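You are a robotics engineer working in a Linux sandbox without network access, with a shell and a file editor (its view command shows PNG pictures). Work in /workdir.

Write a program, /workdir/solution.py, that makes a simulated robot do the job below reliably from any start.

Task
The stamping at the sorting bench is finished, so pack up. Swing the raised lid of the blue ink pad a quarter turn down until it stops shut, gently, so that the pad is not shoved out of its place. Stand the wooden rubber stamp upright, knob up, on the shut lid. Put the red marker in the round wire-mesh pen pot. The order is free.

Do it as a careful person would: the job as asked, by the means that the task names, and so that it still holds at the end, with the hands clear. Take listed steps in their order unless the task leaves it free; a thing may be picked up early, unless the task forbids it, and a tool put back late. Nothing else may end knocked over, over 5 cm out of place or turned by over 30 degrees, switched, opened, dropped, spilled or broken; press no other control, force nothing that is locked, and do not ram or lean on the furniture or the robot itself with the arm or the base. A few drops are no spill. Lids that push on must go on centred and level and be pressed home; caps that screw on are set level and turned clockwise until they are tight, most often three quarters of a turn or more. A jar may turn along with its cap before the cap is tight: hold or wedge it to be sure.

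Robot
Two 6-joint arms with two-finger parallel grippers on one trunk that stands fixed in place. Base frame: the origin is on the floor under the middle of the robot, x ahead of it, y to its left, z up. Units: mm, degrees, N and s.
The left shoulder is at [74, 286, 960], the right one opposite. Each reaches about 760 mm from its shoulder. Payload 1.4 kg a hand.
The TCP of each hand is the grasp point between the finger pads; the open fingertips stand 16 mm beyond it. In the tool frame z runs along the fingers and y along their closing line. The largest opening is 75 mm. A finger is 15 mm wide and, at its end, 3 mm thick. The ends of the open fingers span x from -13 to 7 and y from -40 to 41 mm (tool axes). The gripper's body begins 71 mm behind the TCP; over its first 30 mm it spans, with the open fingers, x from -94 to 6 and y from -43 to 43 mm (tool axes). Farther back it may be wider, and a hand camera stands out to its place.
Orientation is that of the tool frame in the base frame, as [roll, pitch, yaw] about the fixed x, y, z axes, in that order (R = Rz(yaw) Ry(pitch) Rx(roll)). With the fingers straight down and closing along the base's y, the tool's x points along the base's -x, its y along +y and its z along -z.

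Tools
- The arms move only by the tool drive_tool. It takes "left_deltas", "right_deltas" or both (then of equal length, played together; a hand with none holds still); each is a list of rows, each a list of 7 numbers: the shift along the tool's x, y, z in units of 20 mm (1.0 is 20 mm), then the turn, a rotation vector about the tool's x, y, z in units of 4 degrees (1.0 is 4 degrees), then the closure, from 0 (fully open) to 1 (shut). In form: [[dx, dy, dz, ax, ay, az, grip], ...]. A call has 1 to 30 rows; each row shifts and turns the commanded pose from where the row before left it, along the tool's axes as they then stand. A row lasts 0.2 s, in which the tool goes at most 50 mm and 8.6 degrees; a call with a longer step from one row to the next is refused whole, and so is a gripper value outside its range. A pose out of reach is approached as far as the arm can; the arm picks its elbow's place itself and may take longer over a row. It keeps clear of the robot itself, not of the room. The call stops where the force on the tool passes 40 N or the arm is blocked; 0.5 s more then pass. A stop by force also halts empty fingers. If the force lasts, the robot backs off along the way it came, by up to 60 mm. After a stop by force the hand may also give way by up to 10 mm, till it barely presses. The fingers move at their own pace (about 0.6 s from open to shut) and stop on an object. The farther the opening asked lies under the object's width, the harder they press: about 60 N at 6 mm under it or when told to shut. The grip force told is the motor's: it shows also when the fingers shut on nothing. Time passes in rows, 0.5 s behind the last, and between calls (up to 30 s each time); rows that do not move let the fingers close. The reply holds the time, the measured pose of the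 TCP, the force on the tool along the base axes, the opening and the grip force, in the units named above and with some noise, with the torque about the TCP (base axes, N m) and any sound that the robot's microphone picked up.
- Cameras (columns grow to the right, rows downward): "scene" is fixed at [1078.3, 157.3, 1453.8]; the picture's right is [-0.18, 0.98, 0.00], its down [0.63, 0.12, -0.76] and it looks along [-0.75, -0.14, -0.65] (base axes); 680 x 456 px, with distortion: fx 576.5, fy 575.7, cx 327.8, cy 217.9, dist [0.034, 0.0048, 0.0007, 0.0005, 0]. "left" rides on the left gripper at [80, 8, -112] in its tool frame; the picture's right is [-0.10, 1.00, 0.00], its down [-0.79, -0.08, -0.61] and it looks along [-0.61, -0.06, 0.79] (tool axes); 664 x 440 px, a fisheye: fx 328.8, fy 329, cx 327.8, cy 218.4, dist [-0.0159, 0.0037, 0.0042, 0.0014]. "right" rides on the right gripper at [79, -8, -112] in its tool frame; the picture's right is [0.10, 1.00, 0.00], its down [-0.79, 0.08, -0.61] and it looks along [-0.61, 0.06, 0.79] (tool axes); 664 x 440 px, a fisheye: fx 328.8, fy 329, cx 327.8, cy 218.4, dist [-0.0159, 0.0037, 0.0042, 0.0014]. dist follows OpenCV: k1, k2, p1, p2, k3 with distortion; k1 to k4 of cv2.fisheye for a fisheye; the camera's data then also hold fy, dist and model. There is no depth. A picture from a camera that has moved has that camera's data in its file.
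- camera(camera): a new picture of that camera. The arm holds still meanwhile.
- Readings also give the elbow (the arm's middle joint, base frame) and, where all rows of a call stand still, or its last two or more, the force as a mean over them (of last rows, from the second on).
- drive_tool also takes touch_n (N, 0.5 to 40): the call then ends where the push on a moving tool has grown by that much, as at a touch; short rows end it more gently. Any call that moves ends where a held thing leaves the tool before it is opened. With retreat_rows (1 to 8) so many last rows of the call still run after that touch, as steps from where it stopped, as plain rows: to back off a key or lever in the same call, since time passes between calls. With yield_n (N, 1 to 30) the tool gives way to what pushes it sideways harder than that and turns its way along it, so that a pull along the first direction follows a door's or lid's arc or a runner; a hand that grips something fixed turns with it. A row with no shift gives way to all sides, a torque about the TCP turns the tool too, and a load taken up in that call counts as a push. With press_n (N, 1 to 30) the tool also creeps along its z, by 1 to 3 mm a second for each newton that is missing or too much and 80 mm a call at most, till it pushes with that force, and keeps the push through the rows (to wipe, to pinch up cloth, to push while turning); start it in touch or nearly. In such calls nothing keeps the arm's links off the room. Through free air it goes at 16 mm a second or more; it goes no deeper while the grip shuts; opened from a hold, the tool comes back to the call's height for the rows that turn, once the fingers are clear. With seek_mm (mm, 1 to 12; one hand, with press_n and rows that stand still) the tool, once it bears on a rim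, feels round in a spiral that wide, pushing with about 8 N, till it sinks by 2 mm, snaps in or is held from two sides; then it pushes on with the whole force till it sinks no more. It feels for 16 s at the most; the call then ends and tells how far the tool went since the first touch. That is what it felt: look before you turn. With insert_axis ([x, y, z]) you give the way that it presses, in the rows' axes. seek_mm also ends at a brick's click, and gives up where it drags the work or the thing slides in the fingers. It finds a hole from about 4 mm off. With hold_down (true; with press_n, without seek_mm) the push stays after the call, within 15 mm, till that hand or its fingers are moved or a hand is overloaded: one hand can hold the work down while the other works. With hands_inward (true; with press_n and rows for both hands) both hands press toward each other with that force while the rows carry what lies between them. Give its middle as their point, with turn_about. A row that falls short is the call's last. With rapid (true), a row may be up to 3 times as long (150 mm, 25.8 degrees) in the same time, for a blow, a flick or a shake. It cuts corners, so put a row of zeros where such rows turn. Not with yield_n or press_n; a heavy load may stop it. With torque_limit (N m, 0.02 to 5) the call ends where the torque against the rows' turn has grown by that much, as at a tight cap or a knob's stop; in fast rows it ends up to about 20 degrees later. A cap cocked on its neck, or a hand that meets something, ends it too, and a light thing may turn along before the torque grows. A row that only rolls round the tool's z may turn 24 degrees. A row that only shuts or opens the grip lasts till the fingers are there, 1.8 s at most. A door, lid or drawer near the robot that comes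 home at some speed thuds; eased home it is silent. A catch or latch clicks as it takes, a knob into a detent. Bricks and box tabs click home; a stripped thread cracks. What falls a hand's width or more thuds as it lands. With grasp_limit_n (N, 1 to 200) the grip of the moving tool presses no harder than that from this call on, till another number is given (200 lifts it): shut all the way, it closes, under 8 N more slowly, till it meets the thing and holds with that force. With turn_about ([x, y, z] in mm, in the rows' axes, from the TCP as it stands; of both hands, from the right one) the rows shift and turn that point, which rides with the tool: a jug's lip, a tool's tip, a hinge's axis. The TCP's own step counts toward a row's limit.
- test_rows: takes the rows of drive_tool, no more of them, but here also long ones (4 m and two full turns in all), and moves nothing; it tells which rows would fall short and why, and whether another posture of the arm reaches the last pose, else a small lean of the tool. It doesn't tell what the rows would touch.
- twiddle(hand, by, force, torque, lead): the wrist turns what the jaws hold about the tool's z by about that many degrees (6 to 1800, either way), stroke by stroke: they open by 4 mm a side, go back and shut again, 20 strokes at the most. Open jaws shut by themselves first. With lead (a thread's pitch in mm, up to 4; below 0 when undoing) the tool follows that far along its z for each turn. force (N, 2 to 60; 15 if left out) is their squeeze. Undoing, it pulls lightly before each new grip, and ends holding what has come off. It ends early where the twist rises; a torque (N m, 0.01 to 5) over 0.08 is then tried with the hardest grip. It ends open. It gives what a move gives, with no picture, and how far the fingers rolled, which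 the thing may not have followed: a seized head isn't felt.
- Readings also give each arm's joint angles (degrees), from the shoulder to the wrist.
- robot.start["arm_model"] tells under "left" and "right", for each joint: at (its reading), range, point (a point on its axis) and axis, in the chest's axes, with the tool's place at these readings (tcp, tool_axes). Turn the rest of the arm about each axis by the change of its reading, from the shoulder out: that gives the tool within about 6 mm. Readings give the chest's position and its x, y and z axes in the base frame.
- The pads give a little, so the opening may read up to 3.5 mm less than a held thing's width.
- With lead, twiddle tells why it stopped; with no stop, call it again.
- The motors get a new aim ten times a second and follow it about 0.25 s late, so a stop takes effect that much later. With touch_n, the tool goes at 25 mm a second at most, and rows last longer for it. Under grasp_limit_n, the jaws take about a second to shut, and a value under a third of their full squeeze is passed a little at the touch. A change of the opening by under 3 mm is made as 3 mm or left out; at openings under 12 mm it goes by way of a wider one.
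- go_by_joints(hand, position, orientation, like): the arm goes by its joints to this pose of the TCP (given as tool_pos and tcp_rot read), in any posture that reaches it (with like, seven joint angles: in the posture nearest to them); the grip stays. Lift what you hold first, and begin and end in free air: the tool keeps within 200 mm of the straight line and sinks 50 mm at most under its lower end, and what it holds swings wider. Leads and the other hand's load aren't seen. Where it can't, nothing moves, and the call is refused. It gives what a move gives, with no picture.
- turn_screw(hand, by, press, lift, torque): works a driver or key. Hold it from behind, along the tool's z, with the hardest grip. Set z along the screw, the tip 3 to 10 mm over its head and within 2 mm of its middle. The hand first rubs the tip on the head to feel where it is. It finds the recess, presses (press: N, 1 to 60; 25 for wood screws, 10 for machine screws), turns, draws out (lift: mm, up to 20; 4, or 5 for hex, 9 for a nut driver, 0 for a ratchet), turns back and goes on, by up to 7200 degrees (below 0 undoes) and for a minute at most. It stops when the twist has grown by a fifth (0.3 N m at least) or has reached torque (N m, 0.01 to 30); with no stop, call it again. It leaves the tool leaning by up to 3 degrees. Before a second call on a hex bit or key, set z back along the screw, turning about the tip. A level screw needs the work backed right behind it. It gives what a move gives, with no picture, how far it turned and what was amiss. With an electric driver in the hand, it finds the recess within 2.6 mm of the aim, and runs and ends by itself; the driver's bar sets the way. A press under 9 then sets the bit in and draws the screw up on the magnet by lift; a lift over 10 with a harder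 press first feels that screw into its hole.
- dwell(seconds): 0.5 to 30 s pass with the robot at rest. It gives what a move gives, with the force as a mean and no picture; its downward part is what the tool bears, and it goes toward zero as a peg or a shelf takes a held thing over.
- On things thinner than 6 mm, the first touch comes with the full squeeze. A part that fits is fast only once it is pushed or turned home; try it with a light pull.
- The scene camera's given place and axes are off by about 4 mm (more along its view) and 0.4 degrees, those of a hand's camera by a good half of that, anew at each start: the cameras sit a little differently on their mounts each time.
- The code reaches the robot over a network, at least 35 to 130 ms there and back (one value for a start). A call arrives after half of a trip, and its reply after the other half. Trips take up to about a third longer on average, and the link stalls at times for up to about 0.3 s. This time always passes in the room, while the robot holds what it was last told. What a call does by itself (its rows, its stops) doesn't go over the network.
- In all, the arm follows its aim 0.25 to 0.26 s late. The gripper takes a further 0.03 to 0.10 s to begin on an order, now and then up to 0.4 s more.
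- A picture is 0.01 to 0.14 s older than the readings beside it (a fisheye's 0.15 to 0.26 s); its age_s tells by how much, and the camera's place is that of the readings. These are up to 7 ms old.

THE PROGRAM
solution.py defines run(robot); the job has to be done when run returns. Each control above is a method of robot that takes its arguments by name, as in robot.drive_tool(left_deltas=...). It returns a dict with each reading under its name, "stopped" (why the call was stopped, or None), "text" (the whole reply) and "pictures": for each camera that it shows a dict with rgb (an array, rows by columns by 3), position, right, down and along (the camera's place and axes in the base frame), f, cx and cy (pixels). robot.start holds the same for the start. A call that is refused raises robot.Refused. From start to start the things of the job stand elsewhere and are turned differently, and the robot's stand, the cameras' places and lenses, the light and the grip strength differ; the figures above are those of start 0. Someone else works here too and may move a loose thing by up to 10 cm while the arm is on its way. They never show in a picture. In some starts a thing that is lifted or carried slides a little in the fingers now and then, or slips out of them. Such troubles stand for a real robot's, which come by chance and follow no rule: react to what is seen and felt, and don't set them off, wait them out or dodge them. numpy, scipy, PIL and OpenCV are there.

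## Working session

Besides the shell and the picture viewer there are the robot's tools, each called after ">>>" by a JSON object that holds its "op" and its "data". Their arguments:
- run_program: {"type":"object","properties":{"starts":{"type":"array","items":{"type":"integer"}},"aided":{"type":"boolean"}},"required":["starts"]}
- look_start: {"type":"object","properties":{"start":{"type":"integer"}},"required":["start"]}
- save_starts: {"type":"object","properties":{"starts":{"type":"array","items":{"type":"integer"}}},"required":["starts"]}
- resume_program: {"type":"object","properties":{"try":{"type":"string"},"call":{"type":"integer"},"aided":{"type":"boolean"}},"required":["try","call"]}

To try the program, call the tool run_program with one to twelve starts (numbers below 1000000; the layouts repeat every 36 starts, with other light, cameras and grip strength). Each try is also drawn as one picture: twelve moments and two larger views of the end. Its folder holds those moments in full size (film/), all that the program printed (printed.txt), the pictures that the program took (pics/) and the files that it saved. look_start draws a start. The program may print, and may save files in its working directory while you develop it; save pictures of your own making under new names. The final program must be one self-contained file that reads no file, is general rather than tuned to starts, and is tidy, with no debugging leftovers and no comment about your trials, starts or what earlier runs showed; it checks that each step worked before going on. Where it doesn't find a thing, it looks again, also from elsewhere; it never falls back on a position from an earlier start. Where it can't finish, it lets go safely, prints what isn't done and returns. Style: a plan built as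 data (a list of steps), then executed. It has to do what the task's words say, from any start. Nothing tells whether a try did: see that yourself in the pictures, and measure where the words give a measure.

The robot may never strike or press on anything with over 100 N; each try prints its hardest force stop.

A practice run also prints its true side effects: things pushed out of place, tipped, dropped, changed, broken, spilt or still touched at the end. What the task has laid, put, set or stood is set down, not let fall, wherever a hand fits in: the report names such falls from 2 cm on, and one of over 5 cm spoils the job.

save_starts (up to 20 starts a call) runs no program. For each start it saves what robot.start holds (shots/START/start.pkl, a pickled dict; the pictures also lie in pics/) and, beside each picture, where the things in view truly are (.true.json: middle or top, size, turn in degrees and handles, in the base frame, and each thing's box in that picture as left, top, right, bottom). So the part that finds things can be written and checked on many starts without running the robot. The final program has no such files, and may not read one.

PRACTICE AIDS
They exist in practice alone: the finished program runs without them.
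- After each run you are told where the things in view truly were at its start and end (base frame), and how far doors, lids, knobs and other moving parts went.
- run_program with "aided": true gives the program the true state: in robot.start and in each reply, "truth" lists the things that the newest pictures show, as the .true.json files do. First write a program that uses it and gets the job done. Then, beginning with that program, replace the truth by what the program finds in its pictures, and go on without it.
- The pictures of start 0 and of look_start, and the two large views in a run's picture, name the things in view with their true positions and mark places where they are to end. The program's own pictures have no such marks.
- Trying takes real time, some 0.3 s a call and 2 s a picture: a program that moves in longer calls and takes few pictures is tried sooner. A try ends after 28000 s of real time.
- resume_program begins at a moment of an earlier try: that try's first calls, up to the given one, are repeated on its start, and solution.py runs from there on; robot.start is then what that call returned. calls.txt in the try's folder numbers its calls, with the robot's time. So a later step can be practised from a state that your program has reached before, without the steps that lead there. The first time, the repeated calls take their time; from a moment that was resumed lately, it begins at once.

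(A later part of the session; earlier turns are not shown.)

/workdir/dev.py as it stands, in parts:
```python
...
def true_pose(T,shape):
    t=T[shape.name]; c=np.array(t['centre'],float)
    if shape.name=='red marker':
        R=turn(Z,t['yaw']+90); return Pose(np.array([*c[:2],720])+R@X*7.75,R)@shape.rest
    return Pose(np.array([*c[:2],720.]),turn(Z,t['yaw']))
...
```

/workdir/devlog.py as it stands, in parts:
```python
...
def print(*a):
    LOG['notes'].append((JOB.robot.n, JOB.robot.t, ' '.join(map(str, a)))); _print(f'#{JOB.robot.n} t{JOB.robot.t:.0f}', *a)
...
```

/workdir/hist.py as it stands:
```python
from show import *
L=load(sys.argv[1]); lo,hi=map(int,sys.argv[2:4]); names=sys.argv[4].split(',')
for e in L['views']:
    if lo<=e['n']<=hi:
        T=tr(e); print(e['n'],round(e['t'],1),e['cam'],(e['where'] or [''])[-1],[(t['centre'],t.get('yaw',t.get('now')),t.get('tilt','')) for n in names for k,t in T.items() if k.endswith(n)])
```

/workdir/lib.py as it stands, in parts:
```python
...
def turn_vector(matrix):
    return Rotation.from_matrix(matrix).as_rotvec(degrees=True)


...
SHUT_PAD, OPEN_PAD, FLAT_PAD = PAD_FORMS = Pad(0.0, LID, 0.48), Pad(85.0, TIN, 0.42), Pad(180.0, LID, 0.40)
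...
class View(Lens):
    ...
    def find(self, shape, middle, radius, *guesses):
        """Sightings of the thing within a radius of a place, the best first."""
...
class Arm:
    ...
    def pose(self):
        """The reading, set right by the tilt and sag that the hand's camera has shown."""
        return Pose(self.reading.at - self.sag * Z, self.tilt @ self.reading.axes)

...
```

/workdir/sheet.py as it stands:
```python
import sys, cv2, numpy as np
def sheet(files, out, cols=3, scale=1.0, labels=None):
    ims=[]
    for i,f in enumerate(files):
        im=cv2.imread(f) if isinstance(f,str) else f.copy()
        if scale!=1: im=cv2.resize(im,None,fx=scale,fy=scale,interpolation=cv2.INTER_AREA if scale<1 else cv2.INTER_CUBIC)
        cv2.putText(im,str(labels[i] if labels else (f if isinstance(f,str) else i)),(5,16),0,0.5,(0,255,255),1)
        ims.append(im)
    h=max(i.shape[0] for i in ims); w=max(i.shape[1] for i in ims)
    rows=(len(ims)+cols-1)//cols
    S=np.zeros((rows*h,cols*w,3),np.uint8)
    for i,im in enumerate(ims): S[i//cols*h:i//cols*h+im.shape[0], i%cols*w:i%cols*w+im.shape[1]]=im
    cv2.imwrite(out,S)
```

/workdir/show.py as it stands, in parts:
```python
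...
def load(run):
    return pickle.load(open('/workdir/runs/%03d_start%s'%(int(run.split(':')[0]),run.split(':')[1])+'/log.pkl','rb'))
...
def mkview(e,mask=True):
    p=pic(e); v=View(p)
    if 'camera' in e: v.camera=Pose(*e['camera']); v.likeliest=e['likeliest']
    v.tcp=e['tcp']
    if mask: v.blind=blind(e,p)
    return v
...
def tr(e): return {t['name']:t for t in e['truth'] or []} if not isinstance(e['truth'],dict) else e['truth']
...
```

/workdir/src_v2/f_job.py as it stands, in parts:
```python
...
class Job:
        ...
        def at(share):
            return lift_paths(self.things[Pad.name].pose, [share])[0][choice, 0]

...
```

```bash
cd /workdir && export OMP_NUM_THREADS=1 OPENBLAS_NUM_THREADS=1; python hist.py 065:95 0 70 pad,lid | cut -c1-200 | head -50; python show.py 065:95 finds 0 18 | cut -c1-220 | head -70
```

```text
3 9.8 scene locate [([528.0, -233.0, 726.0], -90.0, 0), ([567.0, -233.0, 764.0], 85.0, '')]
5 25.9 scene glance [([528.0, -233.0, 726.0], -90.0, 0), ([567.0, -233.0, 764.0], 85.0, '')]
6 25.9 right look [([528.0, -233.0, 726.0], -90.0, 0), ([567.0, -233.0, 764.0], 85.0, '')]
7 25.9 scene glance [([528.0, -233.0, 726.0], -90.0, 0), ([567.0, -233.0, 764.0], 85.0, '')]
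9 36.5 scene glance [([528.0, -233.0, 726.0], -90.0, 0), ([567.0, -233.0, 764.0], 85.0, '')]
10 36.5 right look [([528.0, -233.0, 726.0], -90.0, 0), ([567.0, -233.0, 764.0], 85.0, '')]
11 36.5 scene glance [([528.0, -233.0, 726.0], -90.0, 0), ([567.0, -233.0, 764.0], 85.0, '')]
13 49.8 scene survey_pad [([528.0, -233.0, 726.0], -90.0, 0), ([567.0, -233.0, 764.0], 85.0, '')]
14 49.8 scene glance [([528.0, -233.0, 726.0], -90.0, 0), ([567.0, -233.0, 764.0], 85.0, '')]
16 59.0 scene glance [([528.0, -233.0, 726.0], -90.0, 0), ([567.0, -233.0, 764.0], 85.0, '')]
17 59.0 right look [([528.0, -233.0, 726.0], -90.0, 0), ([567.0, -233.0, 764.0], 85.0, '')]
18 59.0 scene glance [([528.0, -233.0, 726.0], -90.0, 0), ([567.0, -233.0, 764.0], 85.0, '')]
20 71.3 scene survey_pad [([528.0, -233.0, 726.0], -90.0, 0), ([567.0, -233.0, 764.0], 85.0, '')]
22 77.0 scene glance [([528.0, -233.0, 726.0], -90.0, 0), ([567.0, -233.0, 764.0], 85.0, '')]
23 77.0 right look [([528.0, -233.0, 726.0], -90.0, 0), ([567.0, -233.0, 764.0], 85.0, '')]
26 85.7 scene glance [([528.0, -233.0, 726.0], -90.0, 0), ([567.0, -233.0, 764.0], 85.0, '')]
27 85.7 right confirm [([528.0, -233.0, 726.0], -90.0, 0), ([567.0, -233.0, 764.0], 85.0, '')]
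30 91.2 scene glance [([528.0, -233.0, 726.0], -90.0, 0), ([567.0, -233.0, 764.0], 85.0, '')]
31 91.2 right confirm [([528.0, -233.0, 726.0], -90.0, 0), ([567.0, -233.0, 764.0], 85.0, '')]
43 114.0 scene survey_pad [([525.0, -263.0, 726.0], -95.0, 0), ([565.0, -266.0, 764.0], 86.6, '')]
46 124.0 scene glance [([525.0, -263.0, 726.0], -95.0, 0), ([565.0, -266.0, 764.0], 86.6, '')]
47 124.0 right look [([525.0, -263.0, 726.0], -95.0, 0), ([565.0, -266.0, 764.0], 86.6, '')]
50 132.8 scene glance [([525.0, -263.0, 726.0], -95.0, 0), ([565.0, -266.0, 764.0], 86.6, '')]
51 132.8 right confirm [([525.0, -263.0, 726.0], -95.0, 0), ([565.0, -266.0, 764.0], 86.6, '')]
57 141.0 scene glance [([525.0, -263.0, 726.0], -95.0, 0), ([565.0, -266.0, 764.0], 86.6, '')]
58 141.0 right confirm [([525.0, -263.0, 726.0], -95.0, 0), ([565.0, -266.0, 764.0], 86.6, '')]
3 scene do/locate any None share None -> ('OPEN_PAD', [517, -236, 728], 1.5, 'tilt', 0.0, 'sag', 0.0) off None {'OPEN_PAD': 1.5} 
3 scene do/locate any None share None -> ('POT', [416, 103, 722], 2.66, 'tilt', 0.1, 'sag', 0.1) off None {'POT': 2.66} 
3 scene do/locate any None share None -> ('MARKER', [565, 5, 727], 2.82, 'tilt', 0.0, 'sag', 0.0) off None {'MARKER': 2.82} 
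3 scene do/locate any None share None -> ('STAMP', [374, -291, 740], 2.64, 'tilt', 0.0, 'sag', 0.1) off None {'STAMP': 2.64} 
5 scene look/glance any None share None -> ('POT', [417, 104, 722], 2.57, 'tilt', 0.1, 'sag', 0.0) off None {'POT': 2.57} 
5 scene look/glance again POT share 1.0 -> ('POT', [417, 104, 722], 2.57, 'tilt', 0.1, 'sag', 0.0) off 1 {} 
5 scene look/glance any None share None -> ('MARKER', [565, 5, 727], 2.82, 'tilt', 0.0, 'sag', 0.0) off None {'MARKER': 2.82} 
5 scene look/glance again MARKER share 1.0 -> ('MARKER', [565, 5, 727], 2.82, 'tilt', 0.0, 'sag', 0.0) off 0 {} 
5 scene look/glance any None share None -> ('STAMP', [374, -292, 740], 2.63, 'tilt', 0.0, 'sag', 0.0) off None {'STAMP': 2.63} 
5 scene look/glance again STAMP share 1.0 -> ('STAMP', [374, -292, 740], 2.63, 'tilt', 0.0, 'sag', 0.0) off 1 {} 
6 right shut_lid/look any None share None -> ('FLAT_PAD', [533, -233, 728], 1.31, 'tilt', 2.3, 'sag', -2.7) off None {'SHUT_PAD': 0.48, 'OPEN_PAD': 2.24, 'FLAT_PAD': 1.31} 
6 right shut_lid/look again OPEN_PAD share 1.0 -> ('FLAT_PAD', [533, -233, 728], 1.31, 'tilt', 2.3, 'sag', -2.7) off 20 {} 
7 scene locate/glance any None share None -> ('FLAT_PAD', [518, -236, 728], 0.22, 'tilt', 0.0, 'sag', 0.0) off None {'FLAT_PAD': 0.22} 
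7 scene locate/glance again FLAT_PAD share 1.0 -> None off None {} 
7 scene locate/glance any None share None -> ('POT', [416, 103, 722], 2.58, 'tilt', 0.1, 'sag', -0.0) off None {'POT': 2.58} 
7 scene locate/glance again POT share 1.0 -> ('POT', [416, 103, 722], 2.58, 'tilt', 0.1, 'sag', -0.0) off 0 {} 
7 scene locate/glance any None share None -> ('MARKER', [565, 4, 727], 2.84, 'tilt', 0.0, 'sag', 0.0) off None {'MARKER': 2.84} 
7 scene locate/glance again MARKER share 1.0 -> ('MARKER', [565, 4, 727], 2.84, 'tilt', 0.0, 'sag', 0.0) off 0 {} 
7 scene locate/glance any None share None -> ('STAMP', [374, -291, 740], 2.63, 'tilt', 0.0, 'sag', 0.1) off None {'STAMP': 2.63} 
7 scene locate/glance again STAMP share 1.0 -> ('STAMP', [374, -291, 740], 2.63, 'tilt', 0.0, 'sag', 0.1) off 0 {} 
9 scene look/glance any None share None -> ('POT', [416, 103, 722], 2.61, 'tilt', 0.1, 'sag', -0.0) off None {'POT': 2.61} 
9 scene look/glance again POT share 1.0 -> ('POT', [416, 103, 722], 2.61, 'tilt', 0.1, 'sag', -0.0) off 0 {} 
9 scene look/glance any None share None -> ('MARKER', [565, 5, 727], 2.83, 'tilt', 0.0, 'sag', 0.0) off None {'MARKER': 2.83} 
9 scene look/glance again MARKER share 1.0 -> ('MARKER', [565, 5, 727], 2.83, 'tilt', 0.0, 'sag', 0.0) off 0 {} 
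9 scene look/glance any None share None -> ('STAMP', [374, -292, 740], 2.62, 'tilt', 0.0, 'sag', 0.0) off None {'STAMP': 2.62} 
9 scene look/glance again STAMP share 1.0 -> ('STAMP', [374, -292, 740], 2.62, 'tilt', 0.0, 'sag', 0.0) off 0 {} 
10 right check_lid/look any None share None -> ('FLAT_PAD', [531, -228, 728], 1.24, 'tilt', 0.3, 'sag', -0.8) off None {'SHUT_PAD': 0.59, 'OPEN_PAD': 2.11, 'FLAT_PAD': 1.24} 
10 right check_lid/look again FLAT_PAD share 1.0 -> ('FLAT_PAD', [531, -228, 728], 1.24, 'tilt', 0.3, 'sag', -0.8) off 7 {} 
11 scene locate/glance any None share None -> ('FLAT_PAD', [524, -235, 728], 0.23, 'tilt', 0.0, 'sag', 0.0) off None {'FLAT_PAD': 0.23} 
11 scene locate/glance again FLAT_PAD share 1.0 -> None off None {} 
11 scene locate/glance any None share None -> ('POT', [416, 104, 722], 2.62, 'tilt', 0.1, 'sag', -0.0) off None {'POT': 2.62} 
11 scene locate/glance again POT share 1.0 -> ('POT', [416, 104, 722], 2.62, 'tilt', 0.1, 'sag', -0.0) off 0 {} 
11 scene locate/glance any None share None -> ('MARKER', [565, 5, 727], 2.84, 'tilt', 0.0, 'sag', -0.0) off None {'MARKER': 2.84} 
11 scene locate/glance again MARKER share 1.0 -> ('MARKER', [565, 5, 727], 2.84, 'tilt', 0.0, 'sag', -0.0) off 0 {} 
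11 scene locate/glance any None share None -> ('STAMP', [374, -291, 740], 2.62, 'tilt', 0.0, 'sag', 0.0) off None {'STAMP': 2.62} 
11 scene locate/glance again STAMP share 1.0 -> ('STAMP', [374, -291, 740], 2.62, 'tilt', 0.0, 'sag', 0.0) off 0 {} 
13 scene raise_lid/survey_pad any None share None -> ('FLAT_PAD', [518, -235, 728], 0.2, 'tilt', 0.0, 'sag', -0.0) off None {'FLAT_PAD': 0.2} 
13 scene raise_lid/survey_pad again FLAT_PAD share 1.0 -> None off None {} 
14 scene locate/glance any None share None -> ('FLAT_PAD', [518, -236, 728], 0.21, 'tilt', 0.0, 'sag', 0.0) off None {'FLAT_PAD': 0.21} 
14 scene locate/glance again FLAT_PAD share 1.0 -> None off None {} 
14 scene locate/glance any None share None -> ('POT', [417, 104, 722], 2.68, 'tilt', 0.1, 'sag', -0.0) off None {'POT': 2.68} 
14 scene locate/glance again POT share 1.0 -> ('POT', [417, 104, 722], 2.68, 'tilt', 0.1, 'sag', -0.0) off 1 {} 
14 scene locate/glance any None share None -> ('MARKER', [565, 5, 727], 2.82, 'tilt', 0.0, 'sag', -0.0) off None {'MARKER': 2.82} 
14 scene locate/glance again MARKER share 1.0 -> ('MARKER', [565, 5, 727], 2.82, 'tilt', 0.0, 'sag', -0.0) off 0 {} 
14 scene locate/glance any None share None -> ('STAMP', [374, -292, 740], 2.63, 'tilt', 0.0, 'sag', 0.0) off None {'STAMP': 2.63} 
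14 scene locate/glance again STAMP share 1.0 -> ('STAMP', [374, -292, 740], 2.63, 'tilt', 0.0, 'sag', 0.0) off 1 {} 
16 scene look/glance any None share None -> ('POT', [417, 104, 722], 2.65, 'tilt', 0.1, 'sag', 0.0) off None {'POT': 2.65} 
16 scene look/glance again POT share 1.0 -> ('POT', [417, 104, 722], 2.65, 'tilt', 0.1, 'sag', 0.0) off 1 {} 
16 scene look/glance any None share None -> ('MARKER', [565, 5, 727], 2.83, 'tilt', 0.0, 'sag', 0.0) off None {'MARKER': 2.83} 
16 scene look/glance again MARKER share 1.0 -> ('MARKER', [565, 5, 727], 2.83, 'tilt', 0.0, 'sag', 0.0) off 0 {} 
16 scene look/glance any None share None -> ('STAMP', [374, -292, 740], 2.64, 'tilt', 0.0, 'sag', 0.0) off None {'STAMP': 2.64} 
16 scene look/glance again STAMP share 1.0 -> ('STAMP', [374, -292, 740], 2.64, 'tilt', 0.0, 'sag', 0.0) off 1 {} 
17 right check_lid/look any None share None -> ('OPEN_PAD', [532, -235, 728], 2.18, 'tilt', 1.3, 'sag', -2.8) off None {'SHUT_PAD': 0.41, 'OPEN_PAD': 2.18, 'FLAT_PAD': 0.82} 
17 right check_lid/look again FLAT_PAD share 1.0 -> ('OPEN_PAD', [532, -235, 728], 2.18, 'tilt', 1.3, 'sag', -2.8) off 8 {} 
18 scene locate/glance any None share None -> ('OPEN_PAD', [518, -236, 728], 1.49, 'tilt', 0.1, 'sag', 0.0) off None {'OPEN_PAD': 1.49} 
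18 scene locate/glance again OPEN_PAD share 1.0 -> ('OPEN_PAD', [518, -236, 728], 1.49, 'tilt', 0.1, 'sag', 0.0) off 19 {} 
18 scene locate/glance any None share None -> ('POT', [417, 104, 722], 2.63, 'tilt', 0.1, 'sag', -0.0) off None {'POT': 2.63} 
18 scene locate/glance again POT share 1.0 -> ('POT', [417, 104, 722], 2.63, 'tilt', 0.1, 'sag', -0.0) off 1 {} 
18 scene locate/glance any None share None -> ('MARKER', [565, 5, 727], 2.82, 'tilt', 0.0, 'sag', -0.0) off None {'MARKER': 2.82} 
18 scene locate/glance again MARKER share 1.0 -> ('MARKER', [565, 5, 727], 2.82, 'tilt', 0.0, 'sag', -0.0) off 0 {} 
18 scene locate/glance any None share None -> ('STAMP', [374, -292, 740], 2.63, 'tilt', 0.0, 'sag', 0.0) off None {'STAMP': 2.63} 
18 scene locate/glance again STAMP share 1.0 -> ('STAMP', [374, -292, 740], 2.63, 'tilt', 0.0, 'sag', 0.0) off 1 {} 
```

```bash
cd /workdir && export OMP_NUM_THREADS=1 OPENBLAS_NUM_THREADS=1; python show.py 065:95 views "[6,10]" 1.2; cat show.py | head -70; ls *.py
```

```text
[6, 10]
"""show.py RUN:START moves [from to] | views [n,...] [scale] | finds"""
from dev import *
import glob, lib
def load(run):
    return pickle.load(open('/workdir/runs/%03d_start%s'%(int(run.split(':')[0]),run.split(':')[1])+'/log.pkl','rb'))
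def pic(e):
    p=dict(e['picture']); p['rgb']=cv2.imdecode(p['rgb'],1); return p
def blind(e,p): return np.unpackbits(e['blind'])[:p['rgb'].shape[0]*p['rgb'].shape[1]].reshape(p['rgb'].shape[:2]).astype(bool)
def mkview(e,mask=True):
    p=pic(e); v=View(p)
    if 'camera' in e: v.camera=Pose(*e['camera']); v.likeliest=e['likeliest']
    v.tcp=e['tcp']
    if mask: v.blind=blind(e,p)
    return v
def sg(x): return x and Sighting(getattr(lib,x[0]),Pose(*x[1]),*x[2:])
def seen_pose(tcp,s):
    """pose in the frame of the view's (uncorrected) camera"""
    if tcp is None: return s.pose
    return Pose(tcp+s.tilt.T@(s.pose.at+s.sag*Z-tcp),s.tilt.T@s.pose.axes)
def render(e,gain=1.3,marks=True):
    p=pic(e); im=np.clip(p['rgb'][:,:,::-1]*gain,0,255).astype(np.uint8).copy()
    if not marks: return im
    cs,_=cv2.findContours(blind(e,p).astype(np.uint8),cv2.RETR_LIST,cv2.CHAIN_APPROX_NONE); cv2.drawContours(im,cs,-1,(255,0,255),1)
    def dots(v,sh,pose,col):
        t=sh.template(pose.inner(v.camera.at),3.5)
        for a,b in zip(*v.project(pose.outer(t.points))): cv2.circle(im,(int(round(a)),int(round(b))),1,col,-1)
    for f in e['finds']:
        v=Lens(p,Pose(*f['camera']))
        if f['new']: s=sg(f['new']); dots(v,s.shape,seen_pose(f['tcp'],s),(0,255,0))
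        elif f['old']: s=sg(f['old']); dots(v,s.shape,s.pose,(0,0,255))
    for side,a in e['arms'].items():
        if a['load']: dots(Lens(p,Pose(*e['camera'])),getattr(lib,a['load'][0]),Pose(*a['pose'])@Pose(*a['load'][1]),(0,255,255))
    return im
def tr(e): return {t['name']:t for t in e['truth'] or []} if not isinstance(e['truth'],dict) else e['truth']
np.set_printoptions(legacy="1.25")
if __name__=='__main__':
    L=load(sys.argv[1])
    if sys.argv[2]=='moves':
        lo,hi=(map(int,sys.argv[3:5]) if len(sys.argv)>3 else (0,9999))
        for m in L['moves']:
            if lo<=m['n']<=hi:
                R=Rotation.from_euler('xyz',m['rot'],degrees=True).as_matrix()
                print(m['n'],m['t'],m['side'][0],m['rows'],'/'.join(m['where'][-3:]),m['pos'],'lag',(m['pos']-m['aim'][0]).round(1).tolist(),f"{np.linalg.norm(turn_vector(R@m['aim'][1].T)):.1f}",'F',np.round(m['F']).astype(int).tolist(),'w',m['w'],m['stopped'] or '',m['extra'] or '')
    elif sys.argv[2]=='finds':
        lo,hi=(map(int,sys.argv[3:5]) if len(sys.argv)>3 else (0,9999))
        for e in L['views']:
            if lo<=e['n']<=hi:
                for f in e['finds']:
                    best={}
                    for x in f['all']: best[x[0]]=max(best.get(x[0],-9),x[2])
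                    s=sg(f['new'])
                    print(e['n'],e['cam'],'/'.join(e['where'][-2:]),f['kind'][5:],f['old'] and f['old'][0],'share',f['share'] and round(f['share'],2),'->',s and (f['new'][0],s.place.round().astype(int).tolist(),round(s.score,2),'tilt',round(np.linalg.norm(turn_vector(s.tilt)),1),'sag',round(s.sag,1)),'off',f['offset'] and round(f['offset']),{k:round(v,2) for k,v in best.items()},e['notes'] or '')
    else:
        ns=eval(sys.argv[3]) if len(sys.argv)>3 and sys.argv[3] else None
        E=[e for e in L['views'] if ns is None or e['n'] in ns]
        sc=float(sys.argv[4]) if len(sys.argv)>4 else (0.5 if len(E)>9 else 0.75 if len(E)>4 else 1)
        sheet([render(e,marks=sys.argv[2]=='views') for e in E],'v/s.png',cols=4 if sc<=0.5 else 3 if sc<1 else 2,scale=sc,labels=[f"{e['n']} {e['cam']} {(e['where'] or [''])[-1]}" for e in E]); print([e['n'] for e in E])
bench.py
bench2.py
bench3.py
bview.py
data.py
dev.py
devlog.py
e1.py
e2.py
e3.py
ed.py
edit1.py
edit10.py
edit11.py
edit2.py
edit3.py
edit4.py
edit5.py
edit6.py
edit7.py
edit8.py
edit9.py
exp1.py
exp10.py
exp11.py
exp12.py
exp13.py
exp14.py
exp15.py
exp16.py
exp17.py
exp18.py
exp19.py
exp2.py
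exp20.py
exp21.py
exp22.py
exp3.py
exp4.py
exp5.py
exp6.py
exp7.py
exp8.py
exp9.py
f_job_old.py
gal.py
held.py
heldeval.py
heldfit.py
heldpics.py
heldprof.py
heldset.py
heldstat.py
hist.py
kin0.py
lib.py
lib_old.py
mkres.py
rel.py
replay.py
sheet.py
show.py
solution.py
t2.py
t3.py
t4.py
t5.py
t6.py
t7.py
t_b.py
t_c.py
t_col.py
t_col2.py
t_drift.py
t_ease.py
t_false.py
t_fing.py
t_forms.py
t_fp.py
t_glare.py
t_hand.py
t_held.py
t_inc.py
t_k.py
t_lift.py
t_lift2.py
t_low.py
t_lowf.py
t_moved.py
t_os.py
t_pinch.py
t_pinch10.py
t_pinch2.py
t_pinch3.py
t_pinch4.py
t_pinch5.py
t_pinch6.py
t_pinch7.py
t_pinch8.py
t_pinch9.py
t_plan.py
t_plan2.py
t_plan3.py
t_scene.py
t_side.py
t_tmp.py
t_tmp2.py
t_two.py
t_two_pass.py
t_van.py
```

View /workdir/v/s.png

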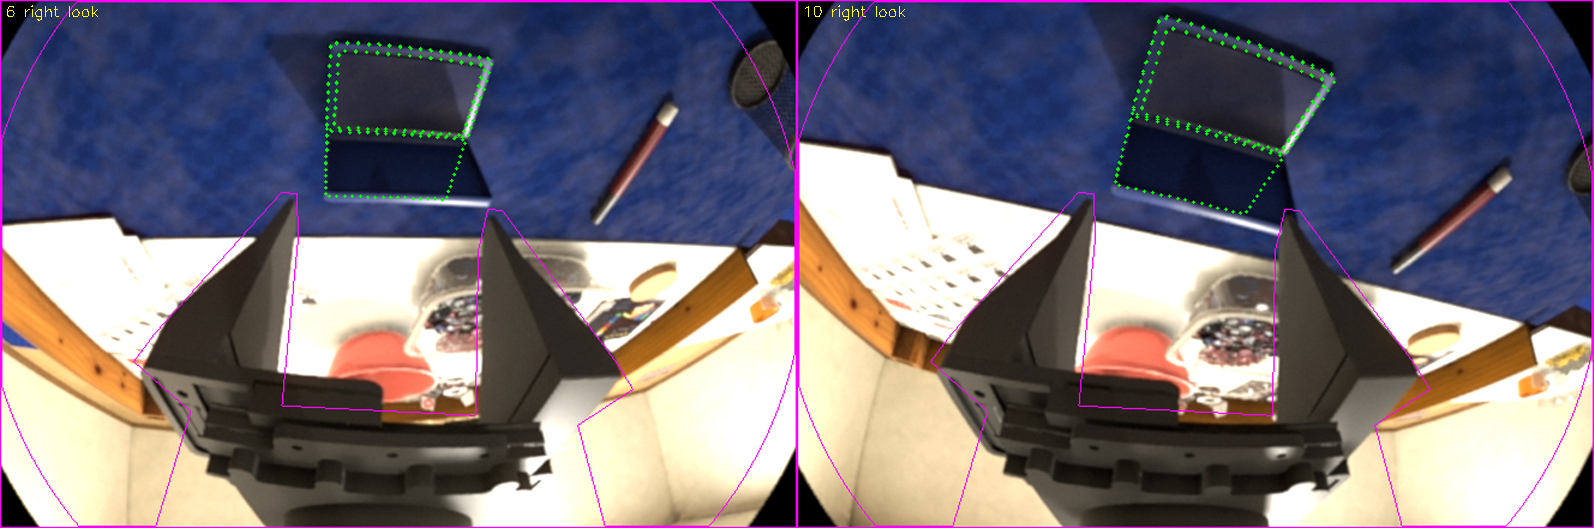

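```bash
cd /workdir && cat t_forms.py; echo ------; cat t_fp.py; echo -----; cat dev.py; ls runs | wc -l; ls runs/*/log.pkl | wc -l; ls -la *.pkl v/*.pkl 2>/dev/null
```

```text
from show import *
import glob
rows=[]
for d in sorted(glob.glob('runs/04[4-9]_*')+glob.glob('runs/05[0-9]_*')):
    try: L=pickle.load(open(d+'/log.pkl','rb'))
    except Exception: continue
    for e in L['views']:
        if not e.get('truth'): continue
        T=tr(e)
        if 'ink pad lid' not in T: continue
        for f in e['finds']:
            S={}
            for s in f.get('all',[]):
                if s[0].endswith('PAD'): S[s[0]]=max(S.get(s[0],0),s[2])
            if len(S)==3: rows.append((T['ink pad lid']['now'],e['cam']=='scene',S['SHUT_PAD'],S['OPEN_PAD'],S['FLAT_PAD'],d[5:],e['n']))
for lo,hi in ((-1,30),(60,110),(160,181)):
    for sc in (0,1):
        R=[r for r in rows if lo<r[0]<hi and r[1]==sc]
        if not R: continue
        A=np.array([r[2:5] for r in R]); print(lo,hi,'scene' if sc else 'hand',len(R),'pct 0/10/50/90/100',np.percentile(A,[0,10,50,90,100],axis=0).T.round(2).tolist())
        key={-1:lambda r:r[2]-max(r[3:5]),60:lambda r:r[3]-r[4],160:lambda r:r[4]-r[3]}[lo]
        print('   worst',[(r[5],r[6],r[0],*np.round(r[2:5],2).tolist()) for r in sorted(R,key=key)[:6]])
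------
from dev import *
ims=[];labels=[]
for i,cam in [(1,'left'),(11,'left'),(2,'right'),(10,'right'),(14,'right'),(0,'right')]:
    st=pickle.load(open(f'shots/{i}/start.pkl','rb')); T=truth(i)
    class R: start=st
    arms=[Arm(R,h) for h in ('left','right')]
    p=st['pictures'][cam]; arm=[a for a in arms if a.side==cam]
    v=View(p,camera_pose(p),arm[0].reading.at)
    for a in arms:
        if a in arm: v.hide_hulls(a.reading.outer(h) for h in hand_hulls(75))
        else: v.hide_balls(np.vstack(a.linkage.balls(a.angles,75)))
    b=v.blind.copy(); im=np.clip(p['rgb'][:,:,::-1]*1.3,0,255).astype(np.uint8).copy(); lab=f'{i}'
    for true,shapes,r in [(OPEN_PAD,[OPEN_PAD,SHUT_PAD],85),(STAMP,[STAMP,STAMP_ON_END],55)]:
        q=true_pose(T,true); v.blind=b.copy(); v.hide_balls(np.array([[*(q.at+35*Z),r]]))
        for sh,col in zip(shapes,[(0,255,0),(0,255,255)]):
            f=v.find(sh)[0]; pose=Pose(v.tcp+f.tilt.T@(f.pose.at+f.sag*Z-v.tcp),f.tilt.T@f.pose.axes)
            for a,c in zip(*v.project(pose.outer(sh.template(pose.inner(v.camera.at),3.5).points))): cv2.circle(im,(int(a),int(c)),1,col,-1)
            lab+=f' {f.score:.2f}@{np.linalg.norm(f.place-v.camera.at):.0f}'
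    ims.append(im); labels.append(lab)
sheet(ims,'v/s.png',cols=3,scale=0.9,labels=labels)
-----
import pickle, json, time, sys
from lib import *
from sheet import sheet
def truth(i):
    T={}
    for c in ['left','right','scene']:
        for t in json.load(open(f'/workdir/shots/{i}/pics/000_{c}.true.json'))['things']: T[t['name']]=t
    return T
def true_pose(T,shape):
    t=T[shape.name]; c=np.array(t['centre'],float)
    if shape.name=='red marker':
        R=turn(Z,t['yaw']+90); return Pose(np.array([*c[:2],720])+R@X*7.75,R)@shape.rest
    return Pose(np.array([*c[:2],720.]),turn(Z,t['yaw']))
def draw(v,shape,pose,r=None,size=400,gain=1.4,spots=True):
    t=shape.template(pose.inner(v.camera.at),3.5)
    u,w=v.project(pose.outer(t.points)); cx,cy=int((u.min()+u.max())/2),int((w.min()+w.max())/2)
    r=r or int(max(np.ptp(u),np.ptp(w))/2*1.25)+3; s=size/(2*r)
    M=np.array([[s,0,size/2-s*cx],[0,s,size/2-s*cy]])
    im=cv2.warpAffine(np.clip(v.picture['rgb'][:,:,::-1]*gain,0,255).astype(np.uint8),M,(size,size),flags=cv2.INTER_CUBIC)
    for a,b in zip(u,w): cv2.circle(im,(int(round(s*(a-cx)+size/2)),int(round(s*(b-cy)+size/2))),1,(0,255,0),-1)
    if spots:
        u,w=v.project(pose.outer(t.spots))
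        for a,b,c in zip(u,w,t.colours): cv2.drawMarker(im,(int(s*(a-cx)+size/2),int(s*(b-cy)+size/2)),{WOOD:(0,0,255),RED:(0,255,255),WHITE:(255,0,0),GREY:(255,255,255),TIN:(255,255,0),CLOTH:(255,128,0)}[c],0,5)
    return im
def perr(shape,p,q):
    d=p.outer(shape.key_spot)-q.outer(shape.key_spot); y=turn_vector(p.axes@q.axes.T)[2]
    per=360 if shape in (OPEN_PAD,FLAT_PAD,MARKER) else 180
    return d, (0 if shape is POT else (y+per/2)%per-per/2)
FORMS={Pad.name:(OPEN_PAD,SHUT_PAD,FLAT_PAD),Pot.name:(POT,),Marker.name:(MARKER,),Stamp.name:(STAMP,STAMP_ON_SIDE,STAMP_ON_END)}
267
265
-rw-r--r-- 1 agent agent   1369161 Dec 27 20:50 v/b2_a.pkl
-rw-r--r-- 1 agent agent     79834 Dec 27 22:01 v/b3.pkl
-rw-r--r-- 1 agent agent     47722 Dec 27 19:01 v/b_pad_a.pkl
-rw-r--r-- 1 agent agent     48994 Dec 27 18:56 v/b_pad_old.pkl
-rw-r--r-- 1 agent agent     90034 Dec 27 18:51 v/col.pkl
-rw-r--r-- 1 agent agent 209227200 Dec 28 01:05 v/held.pkl
```

```bash
cd /workdir && export OMP_NUM_THREADS=1 OPENBLAS_NUM_THREADS=1; cat > t_forms2.py <<'EOF'
from show import *
import glob, random
from multiprocessing import Pool
def items():
    out=[]
    for d in sorted(glob.glob('runs/04[4-9]_*')+glob.glob('runs/0[56][0-9]_*')):
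        try: L=pickle.load(open(d+'/log.pkl','rb'))
        except Exception: continue
        per={}
        for i,e in enumerate(L['views']):
            if not e.get('truth') or 'camera' not in e: continue
            T=tr(e)
            if 'ink pad lid' not in T or 'ink pad' not in T: continue
            a=T['ink pad lid']['now']; k='open' if 65<a<95 else 'flat' if a>170 else 'shut' if a<3 else None
            if not k: continue
            sc=e['cam']=='scene'
            if not sc and not any(f['old'] and f['old'][0].endswith('PAD') and f['tcp'] is not None for f in e['finds']): continue
            if not sc and e['where'][-1]!='look' and e['where'][-2:-1]!=['look'] and k!='flat': continue
            if k=='shut' and (sc or 'check_lid' not in e['where']): continue
            per.setdefault((k,sc),[]).append(i)
        for (k,sc),ii in per.items():
            random.seed(0); random.shuffle(ii)
            out+=[(d,i,k,sc) for i in ii[:1 if sc else 4 if k!='shut' else 1]]
    return out
_c={}
def one(it):
    d,i,k,sc=it
    if d not in _c: _c.clear(); _c[d]=pickle.load(open(d+'/log.pkl','rb'))
    e=_c[d]['views'][i]; T=tr(e); v=mkview(e); q=true_pose(T,OPEN_PAD); yaw=T['ink pad']['yaw']
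    r={}
    for n in ('SHUT_PAD','OPEN_PAD','FLAT_PAD'):
        f=v.find(getattr(lib,n),q.at,130,(*q.at[:2],yaw))
        r[n]=[(n,(np.array(s.pose.at),np.array(s.pose.axes)),s.score,s.tilt,s.sag) for s in f[:3]]
    return it,e['n'],e['where'],r,(q.at,yaw,T['ink pad lid']['now'])
if __name__=='__main__':
    I=items(); print(len(I),{(k,s):sum(1 for x in I if x[2:]==(k,s)) for k in('open','flat','shut') for s in (False,True)},flush=True)
    with Pool(2) as p: R=p.map(one,I,chunksize=8)
    pickle.dump(R,open('v/forms2.pkl','wb'))
EOF
time python t_forms2.py
```

```text
663 {('open', False): 154, ('open', True): 120, ('flat', False): 253, ('flat', True): 72, ('shut', False): 64, ('shut', True): 0}
Still running in the background as job /tmp/bash_jobs.1000/6a5f8bb02dd4 (pid 15696).
```

```bash
cd /workdir && export OMP_NUM_THREADS=1 OPENBLAS_NUM_THREADS=1; echo 93; python hist.py 065:93 0 240 pad,lid | awk '{k=$5$6$7$8$9$10$11$12$13; if (k!=p) print; p=k}' | cut -c1-160; python show.py 065:93 finds 15 30 | grep -E "PAD" | grep again | cut -c1-200; python show.py 065:93 finds 160 182 | grep -E "PAD|STAMP" | cut -c1-220; echo 94; python hist.py 065:94 0 400 pad,lid | awk '{k=$5$6$7$8$9$10$11$12$13; if (k!=p) print; p=k}' | cut -c1-160
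```

```text
93
3 8.3 scene locate [([584.0, -43.0, 726.0], 142.0, 0), ([560.0, -74.0, 764.0], 85.0, '')]
16 45.7 scene glance [([604.0, -74.0, 726.0], 135.0, 0), ([576.0, -102.0, 764.0], 84.8, '')]
47 128.5 scene glance [([604.0, -74.0, 726.0], 135.0, 0), ([604.0, -74.0, 733.0], -0.0, ''), ([792.0, 278.0, 732.0], -90.0, 0)]
17 right shut_lid/confirm again OPEN_PAD share 0.83 -> None off None {} 
23 right check_lid/look again FLAT_PAD share 1.0 -> ('OPEN_PAD', [603, -72, 728], 1.2, 'tilt', 0.9, 'sag', -3.3) off 13 {} 
24 scene locate/glance again OPEN_PAD share 1.0 -> ('OPEN_PAD', [597, -80, 728], 1.91, 'tilt', 0.0, 'sag', 0.0) off 12 {} 
27 right shut_lid/look again OPEN_PAD share 1.0 -> ('OPEN_PAD', [605, -75, 728], 1.2, 'tilt', 0.5, 'sag', -0.4) off 4 {} 
30 right shut_lid/confirm again OPEN_PAD share 1.0 -> ('OPEN_PAD', [601, -75, 728], 1.23, 'tilt', 0.8, 'sag', -0.1) off 3 {} 
170 right set_down/confirm any None share None -> ('SHUT_PAD', [605, -74, 728], 0.96, 'tilt', 1.4, 'sag', -0.5) off None {'SHUT_PAD': 0.96} 
170 right set_down/confirm again SHUT_PAD share 0.85 -> ('SHUT_PAD', [605, -74, 728], 0.96, 'tilt', 1.4, 'sag', -0.5) off 6 {} 
176 right do/check_stamp any None share None -> ('STAMP_ON_LID', [567, -88, 755], 2.63, 'tilt', 4.3, 'sag', -9.4) off None {'STAMP_ON_LID': 2.63, 'STAMP_ON_SIDE': 1.1, 'STAMP_ON_END': 0.66} 
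176 right do/check_stamp any None share None -> ('SHUT_PAD', [595, -75, 728], 1.19, 'tilt', 2.6, 'sag', -7.9) off None {'SHUT_PAD': 1.19} 
176 right do/check_stamp again SHUT_PAD share 0.83 -> ('SHUT_PAD', [595, -75, 728], 1.19, 'tilt', 2.6, 'sag', -7.9) off 5 {} 
178 right do/check_stamp any None share None -> ('STAMP_ON_LID', [575, -94, 755], 2.52, 'tilt', 1.7, 'sag', 2.6) off None {'STAMP_ON_LID': 2.52, 'STAMP_ON_SIDE': 0.69, 'STAMP_ON_END': 0.84} 
178 right do/check_stamp any None share None -> ('SHUT_PAD', [604, -79, 728], 1.08, 'tilt', 1.0, 'sag', -1.5) off None {'SHUT_PAD': 1.08} 
178 right do/check_stamp again SHUT_PAD share 0.79 -> ('SHUT_PAD', [604, -79, 728], 1.08, 'tilt', 1.0, 'sag', -1.5) off 8 {} 
180 scene do/locate any None share None -> ('STAMP', [554, -105, 740], 2.57, 'tilt', 0.0, 'sag', 0.2) off None {'STAMP': 2.57, 'STAMP_ON_SIDE': 0.95, 'STAMP_ON_END': 0.6} 
182 scene look/glance any None share None -> ('SHUT_PAD', [598, -78, 728], 0.63, 'tilt', 0.0, 'sag', 0.0) off None {'SHUT_PAD': 0.63} 
182 scene look/glance again SHUT_PAD share 1.0 -> ('SHUT_PAD', [598, -78, 728], 0.63, 'tilt', 0.0, 'sag', 0.0) off 5 {} 
94
3 8.0 scene locate [([537.0, -14.0, 726.0], -143.0, 0), ([560.0, -45.0, 764.0], 85.0, '')]
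20 49.2 scene glance [([442.0, 15.0, 726.0], -130.0, 0), ([498.0, -33.0, 723.0], 180.0, ''), ([742.0, 328.0, 732.0], -90.0, 0)]
61 127.9 scene glance [([462.0, 10.0, 726.0], -117.0, 0), ([527.0, -24.0, 723.0], 180.0, '')]
94 203.6 scene survey_pad [([470.0, 18.0, 726.0], -128.0, 0), ([497.0, -4.0, 765.0], 78.6, '')]
124 270.3 scene survey_pad [([466.0, 13.0, 726.0], -121.0, 0), ([490.0, -1.0, 764.0], 68.1, '')]
155 330.3 scene survey_pad [([444.0, 18.0, 726.0], -129.0, 0), ([467.0, 0.0, 764.0], 69.8, '')]
297 626.0 scene glance [([443.0, 18.0, 726.0], -128.0, 0), ([443.0, 18.0, 733.0], -0.0, ''), ([742.0, 328.0, 732.0], -90.0, 0)]
353 722.4 scene glance [([443.0, 18.0, 726.0], -129.0, 0), ([443.0, 18.0, 733.0], -0.0, '')]
```

```bash
cd /workdir && export OMP_NUM_THREADS=1 OPENBLAS_NUM_THREADS=1; python hist.py 065:93 110 240 stamp | awk '{k=$5$6$7$8$9$10$11$12$13; if (k!=p) print; p=k}' | cut -c1-160; python show.py 065:93 moves 135 175 | cut -c1-170; python show.py 065:93 views "[146,150,152,156,170,176]" 0.75
```

```text
112 224.9 scene glance [([536.0, -239.0, 759.0], -96.0, 0)]
142 277.4 scene glance [([528.0, -242.0, 801.0], -96.0, 2)]
144 282.4 scene glance [([509.0, -23.0, 800.0], -68.0, 2)]
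147 287.0 scene glance [([601.0, -75.0, 803.0], -68.0, 4)]
169 310.1 scene glance [([578.0, -85.0, 783.0], -62.0, 8)]
170 310.1 right confirm [([578.0, -84.0, 783.0], -62.0, 8)]
176 321.2 right check_stamp [([573.0, -90.0, 775.0], -61.0, 0)]
205 375.1 scene glance [([566.0, -93.0, 813.0], -61.0, 2)]
207 378.7 scene glance [([503.0, 15.0, 805.0], -46.0, 1)]
210 383.3 scene glance [([594.0, -72.0, 808.0], -45.0, 3)]
228 399.5 scene glance [([608.0, -78.0, 776.0], -45.0, 7)]
235 410.2 right check_stamp [([613.0, -78.0, 775.0], -44.0, 0)]
135 268.9 r 2 pick/approach/settle [530.2, -242.6, 794.7] lag [-1.3, -1.6, 4.3] 0.3 F [-5, 0, 1] w 66.0  
136 269.9 r 2 pick/approach/settle [535.4, -241.5, 784.8] lag [2.7, -0.6, 7.7] 0.8 F [0, -1, 1] w 66.0  
137 270.8 r 1 pick/approach/settle [531.3, -242.4, 780.0] lag [2.6, -0.6, 6.2] 0.7 F [0, 0, 0] w 66.0  
140 275.2 r 7 do/pick/grip [531.1, -242.0, 779.6] lag [2.4, -0.2, 5.8] 0.7 F [-3, 0, 2] w 29.2  
141 277.4 r 8 attempt/do/pick [523.4, -242.3, 822.4] lag [-5.3, -0.4, -11.4] 1.6 F [-1, 0, -3] w 29.2  
143 282.4 r 15 set_down/face/travel [499.9, -20.6, 822.5] lag [-0.6, -2.9, 2.3] 0.5 F [-4, -3, 0] w 29.2  
146 287.0 r 7 do/set_down/travel [594.8, -77.5, 825.4] lag [-0.8, -0.5, 3.6] 0.3 F [-10, -4, 0] w 29.2  
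149 290.8 r 4 do/set_down/settle [575.2, -85.5, 827.2] lag [4.2, 0.5, 9.3] 1.6 F [-5, -1, 0] w 29.2  
150 292.2 r 3 do/set_down/settle [563.9, -89.2, 815.0] lag [-2.2, -1.9, 1.9] 0.9 F [-6, -3, 0] w 29.2  
151 293.7 r 4 do/set_down/settle [572.1, -86.4, 813.7] lag [-1.0, -1.8, -6.6] 0.9 F [10, 3, -1] w 29.2  
152 294.9 r 3 do/set_down/settle [569.1, -87.5, 814.5] lag [-3.6, -3.1, -13.9] 1.7 F [0, 0, -3] w 29.2  
153 296.2 r 3 do/set_down/settle [572.4, -85.1, 826.3] lag [-2.3, -1.8, -9.0] 1.2 F [8, 3, -1] w 29.2  
154 297.4 r 3 do/set_down/settle [572.4, -85.4, 823.2] lag [-1.6, -1.1, -7.5] 0.8 F [5, 1, -1] w 29.2  
155 298.4 r 2 do/set_down/lower [574.4, -83.7, 824.7] lag [-0.4, -1.6, 1.2] 0.2 F [-7, -3, -1] w 29.2  
156 299.5 r 2 do/set_down/lower [572.9, -84.5, 807.5] lag [-2.0, -2.3, -8.8] 1.0 F [14, 5, -1] w 29.2  
157 300.3 r 1 do/set_down/lower [575.5, -82.9, 812.4] lag [-0.9, -2.1, -0.9] 0.3 F [-6, -3, -1] w 29.2  
158 301.1 r 1 do/set_down/lower [573.9, -83.3, 805.3] lag [-2.6, -2.4, -5.0] 0.8 F [6, 2, 0] w 29.2  
159 301.9 r 1 do/set_down/lower [574.1, -83.1, 801.7] lag [-2.4, -2.1, -5.6] 0.8 F [7, 2, -2] w 29.2  
160 303.0 r 1 do/set_down/lower [573.9, -83.5, 799.6] lag [-2.7, -2.3, -4.7] 0.8 F [-5, -2, 1] w 29.2  
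161 303.8 r 1 do/set_down/lower [574.1, -83.4, 799.3] lag [-2.5, -2.1, -2.0] 0.8 F [-3, -2, 1] w 29.2  
162 304.8 r 1 do/set_down/lower [577.7, -82.6, 802.1] lag [1.0, -1.2, 3.8] 0.3 F [8, 4, 0] w 29.2  
163 305.6 r 1 do/set_down/lower [577.8, -81.5, 799.2] lag [1.1, 0.0, 3.9] 0.4 F [-3, -2, 2] w 29.2  
164 306.4 r 1 do/set_down/lower [577.8, -81.5, 799.0] lag [1.0, 0.1, 6.7] 0.4 F [3, 1, 2] w 29.2  
165 307.3 r 1 do/set_down/lower [578.0, -81.3, 799.0] lag [1.2, 0.4, 9.7] 0.5 F [10, 4, 4] w 29.2  
166 308.2 r 1 do/set_down/lower [578.0, -81.1, 798.6] lag [1.1, 0.7, 12.3] 0.6 F [9, 4, 4] w 29.2  
167 309.1 r 1 do/set_down/lower [577.8, -81.7, 797.8] lag [0.9, 0.3, 14.5] 0.7 F [-3, -1, 5] w 29.2  
168 310.1 r 2 do/set_down/lower [578.3, -81.5, 804.4] lag [1.3, 0.6, 9.6] 1.0 F [-9, -4, 0] w 29.2  
171 313.6 r 3 set_down/let_go/grip [577.5, -82.0, 799.8] lag [0.5, 0.1, 5.0] 0.5 F [-9, -2, 0] w 32.2  
172 315.4 r 6 set_down/let_go/grip [577.3, -81.6, 798.9] lag [0.3, 0.5, 4.1] 0.3 F [-11, -5, 0] w 56.2  
173 317.4 r 7 do/set_down/let_go [564.5, -92.8, 830.8] lag [-3.3, 0.6, -11.8] 1.5 F [-2, -1, -2] w 56.2  
174 318.8 r 4 do/set_down/let_go [558.0, -96.0, 882.4] lag [-1.9, 0.5, -7.3] 0.9 F [-2, 0, -2] w 56.2  
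175 321.2 r 7 check_stamp/overlook/travel [539.8, -94.7, 884.0] lag [1.2, -0.5, -4.3] 0.7 F [10, 5, 1] w 75.0  
[170, 176]
```

```bash
cd /workdir && export OMP_NUM_THREADS=1 OPENBLAS_NUM_THREADS=1; python show.py 065:93 finds 144 170 | grep -E "PAD|STAMP" | grep again | cut -c1-220;  python show.py 065:93 views "[145,148,170,176]" 1.0; python - <<'EOF'
from show import *
L=load('065:93')
for e in L['views']:
    if e['n'] in (139,145,148,170):
        a=e['arms']['right']; 
        print(e['n'], 'tilt',turn_vector(a['tilt']).round(1),'sag',round(a['sag'],1), a['load'] and (a['load'][1][0].round(1), a['load'][2][0].round(1), turn_vector(a['load'][1][1]@a['load'][2][1].T).round(1)))
EOF
```

```text
145 right set_down/look again SHUT_PAD share 1.0 -> ('SHUT_PAD', [599, -74, 728], 1.21, 'tilt', 2.1, 'sag', 1.7) off 6 {} 
148 right set_down/confirm again SHUT_PAD share 0.83 -> ('SHUT_PAD', [602, -75, 728], 0.97, 'tilt', 1.8, 'sag', 1.7) off 4 {} 
170 right set_down/confirm again SHUT_PAD share 0.85 -> ('SHUT_PAD', [605, -74, 728], 0.96, 'tilt', 1.4, 'sag', -0.5) off 6 {} 
[145, 148, 170, 176]
139 tilt [-2.3 -0.6 -0. ] sag 7.9 None
145 tilt [-2.3  0.7 -0. ] sag 6.6 (array([23.2,  0. , 48.4]), array([23.2,  0. , 48.4]), array([0., 0., 0.]))
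148 tilt [-4.1  1.8  0. ] sag 8.3 (array([15. , -0.3, 58. ]), array([23.2,  0. , 48.4]), array([  2.9, -14.5,   3.9]))
170 tilt [-4.1  1.8  0. ] sag 8.3 (array([16.5, -1. , 55.1]), array([23.2,  0. , 48.4]), array([-0.6, -6.4,  4.7]))
```

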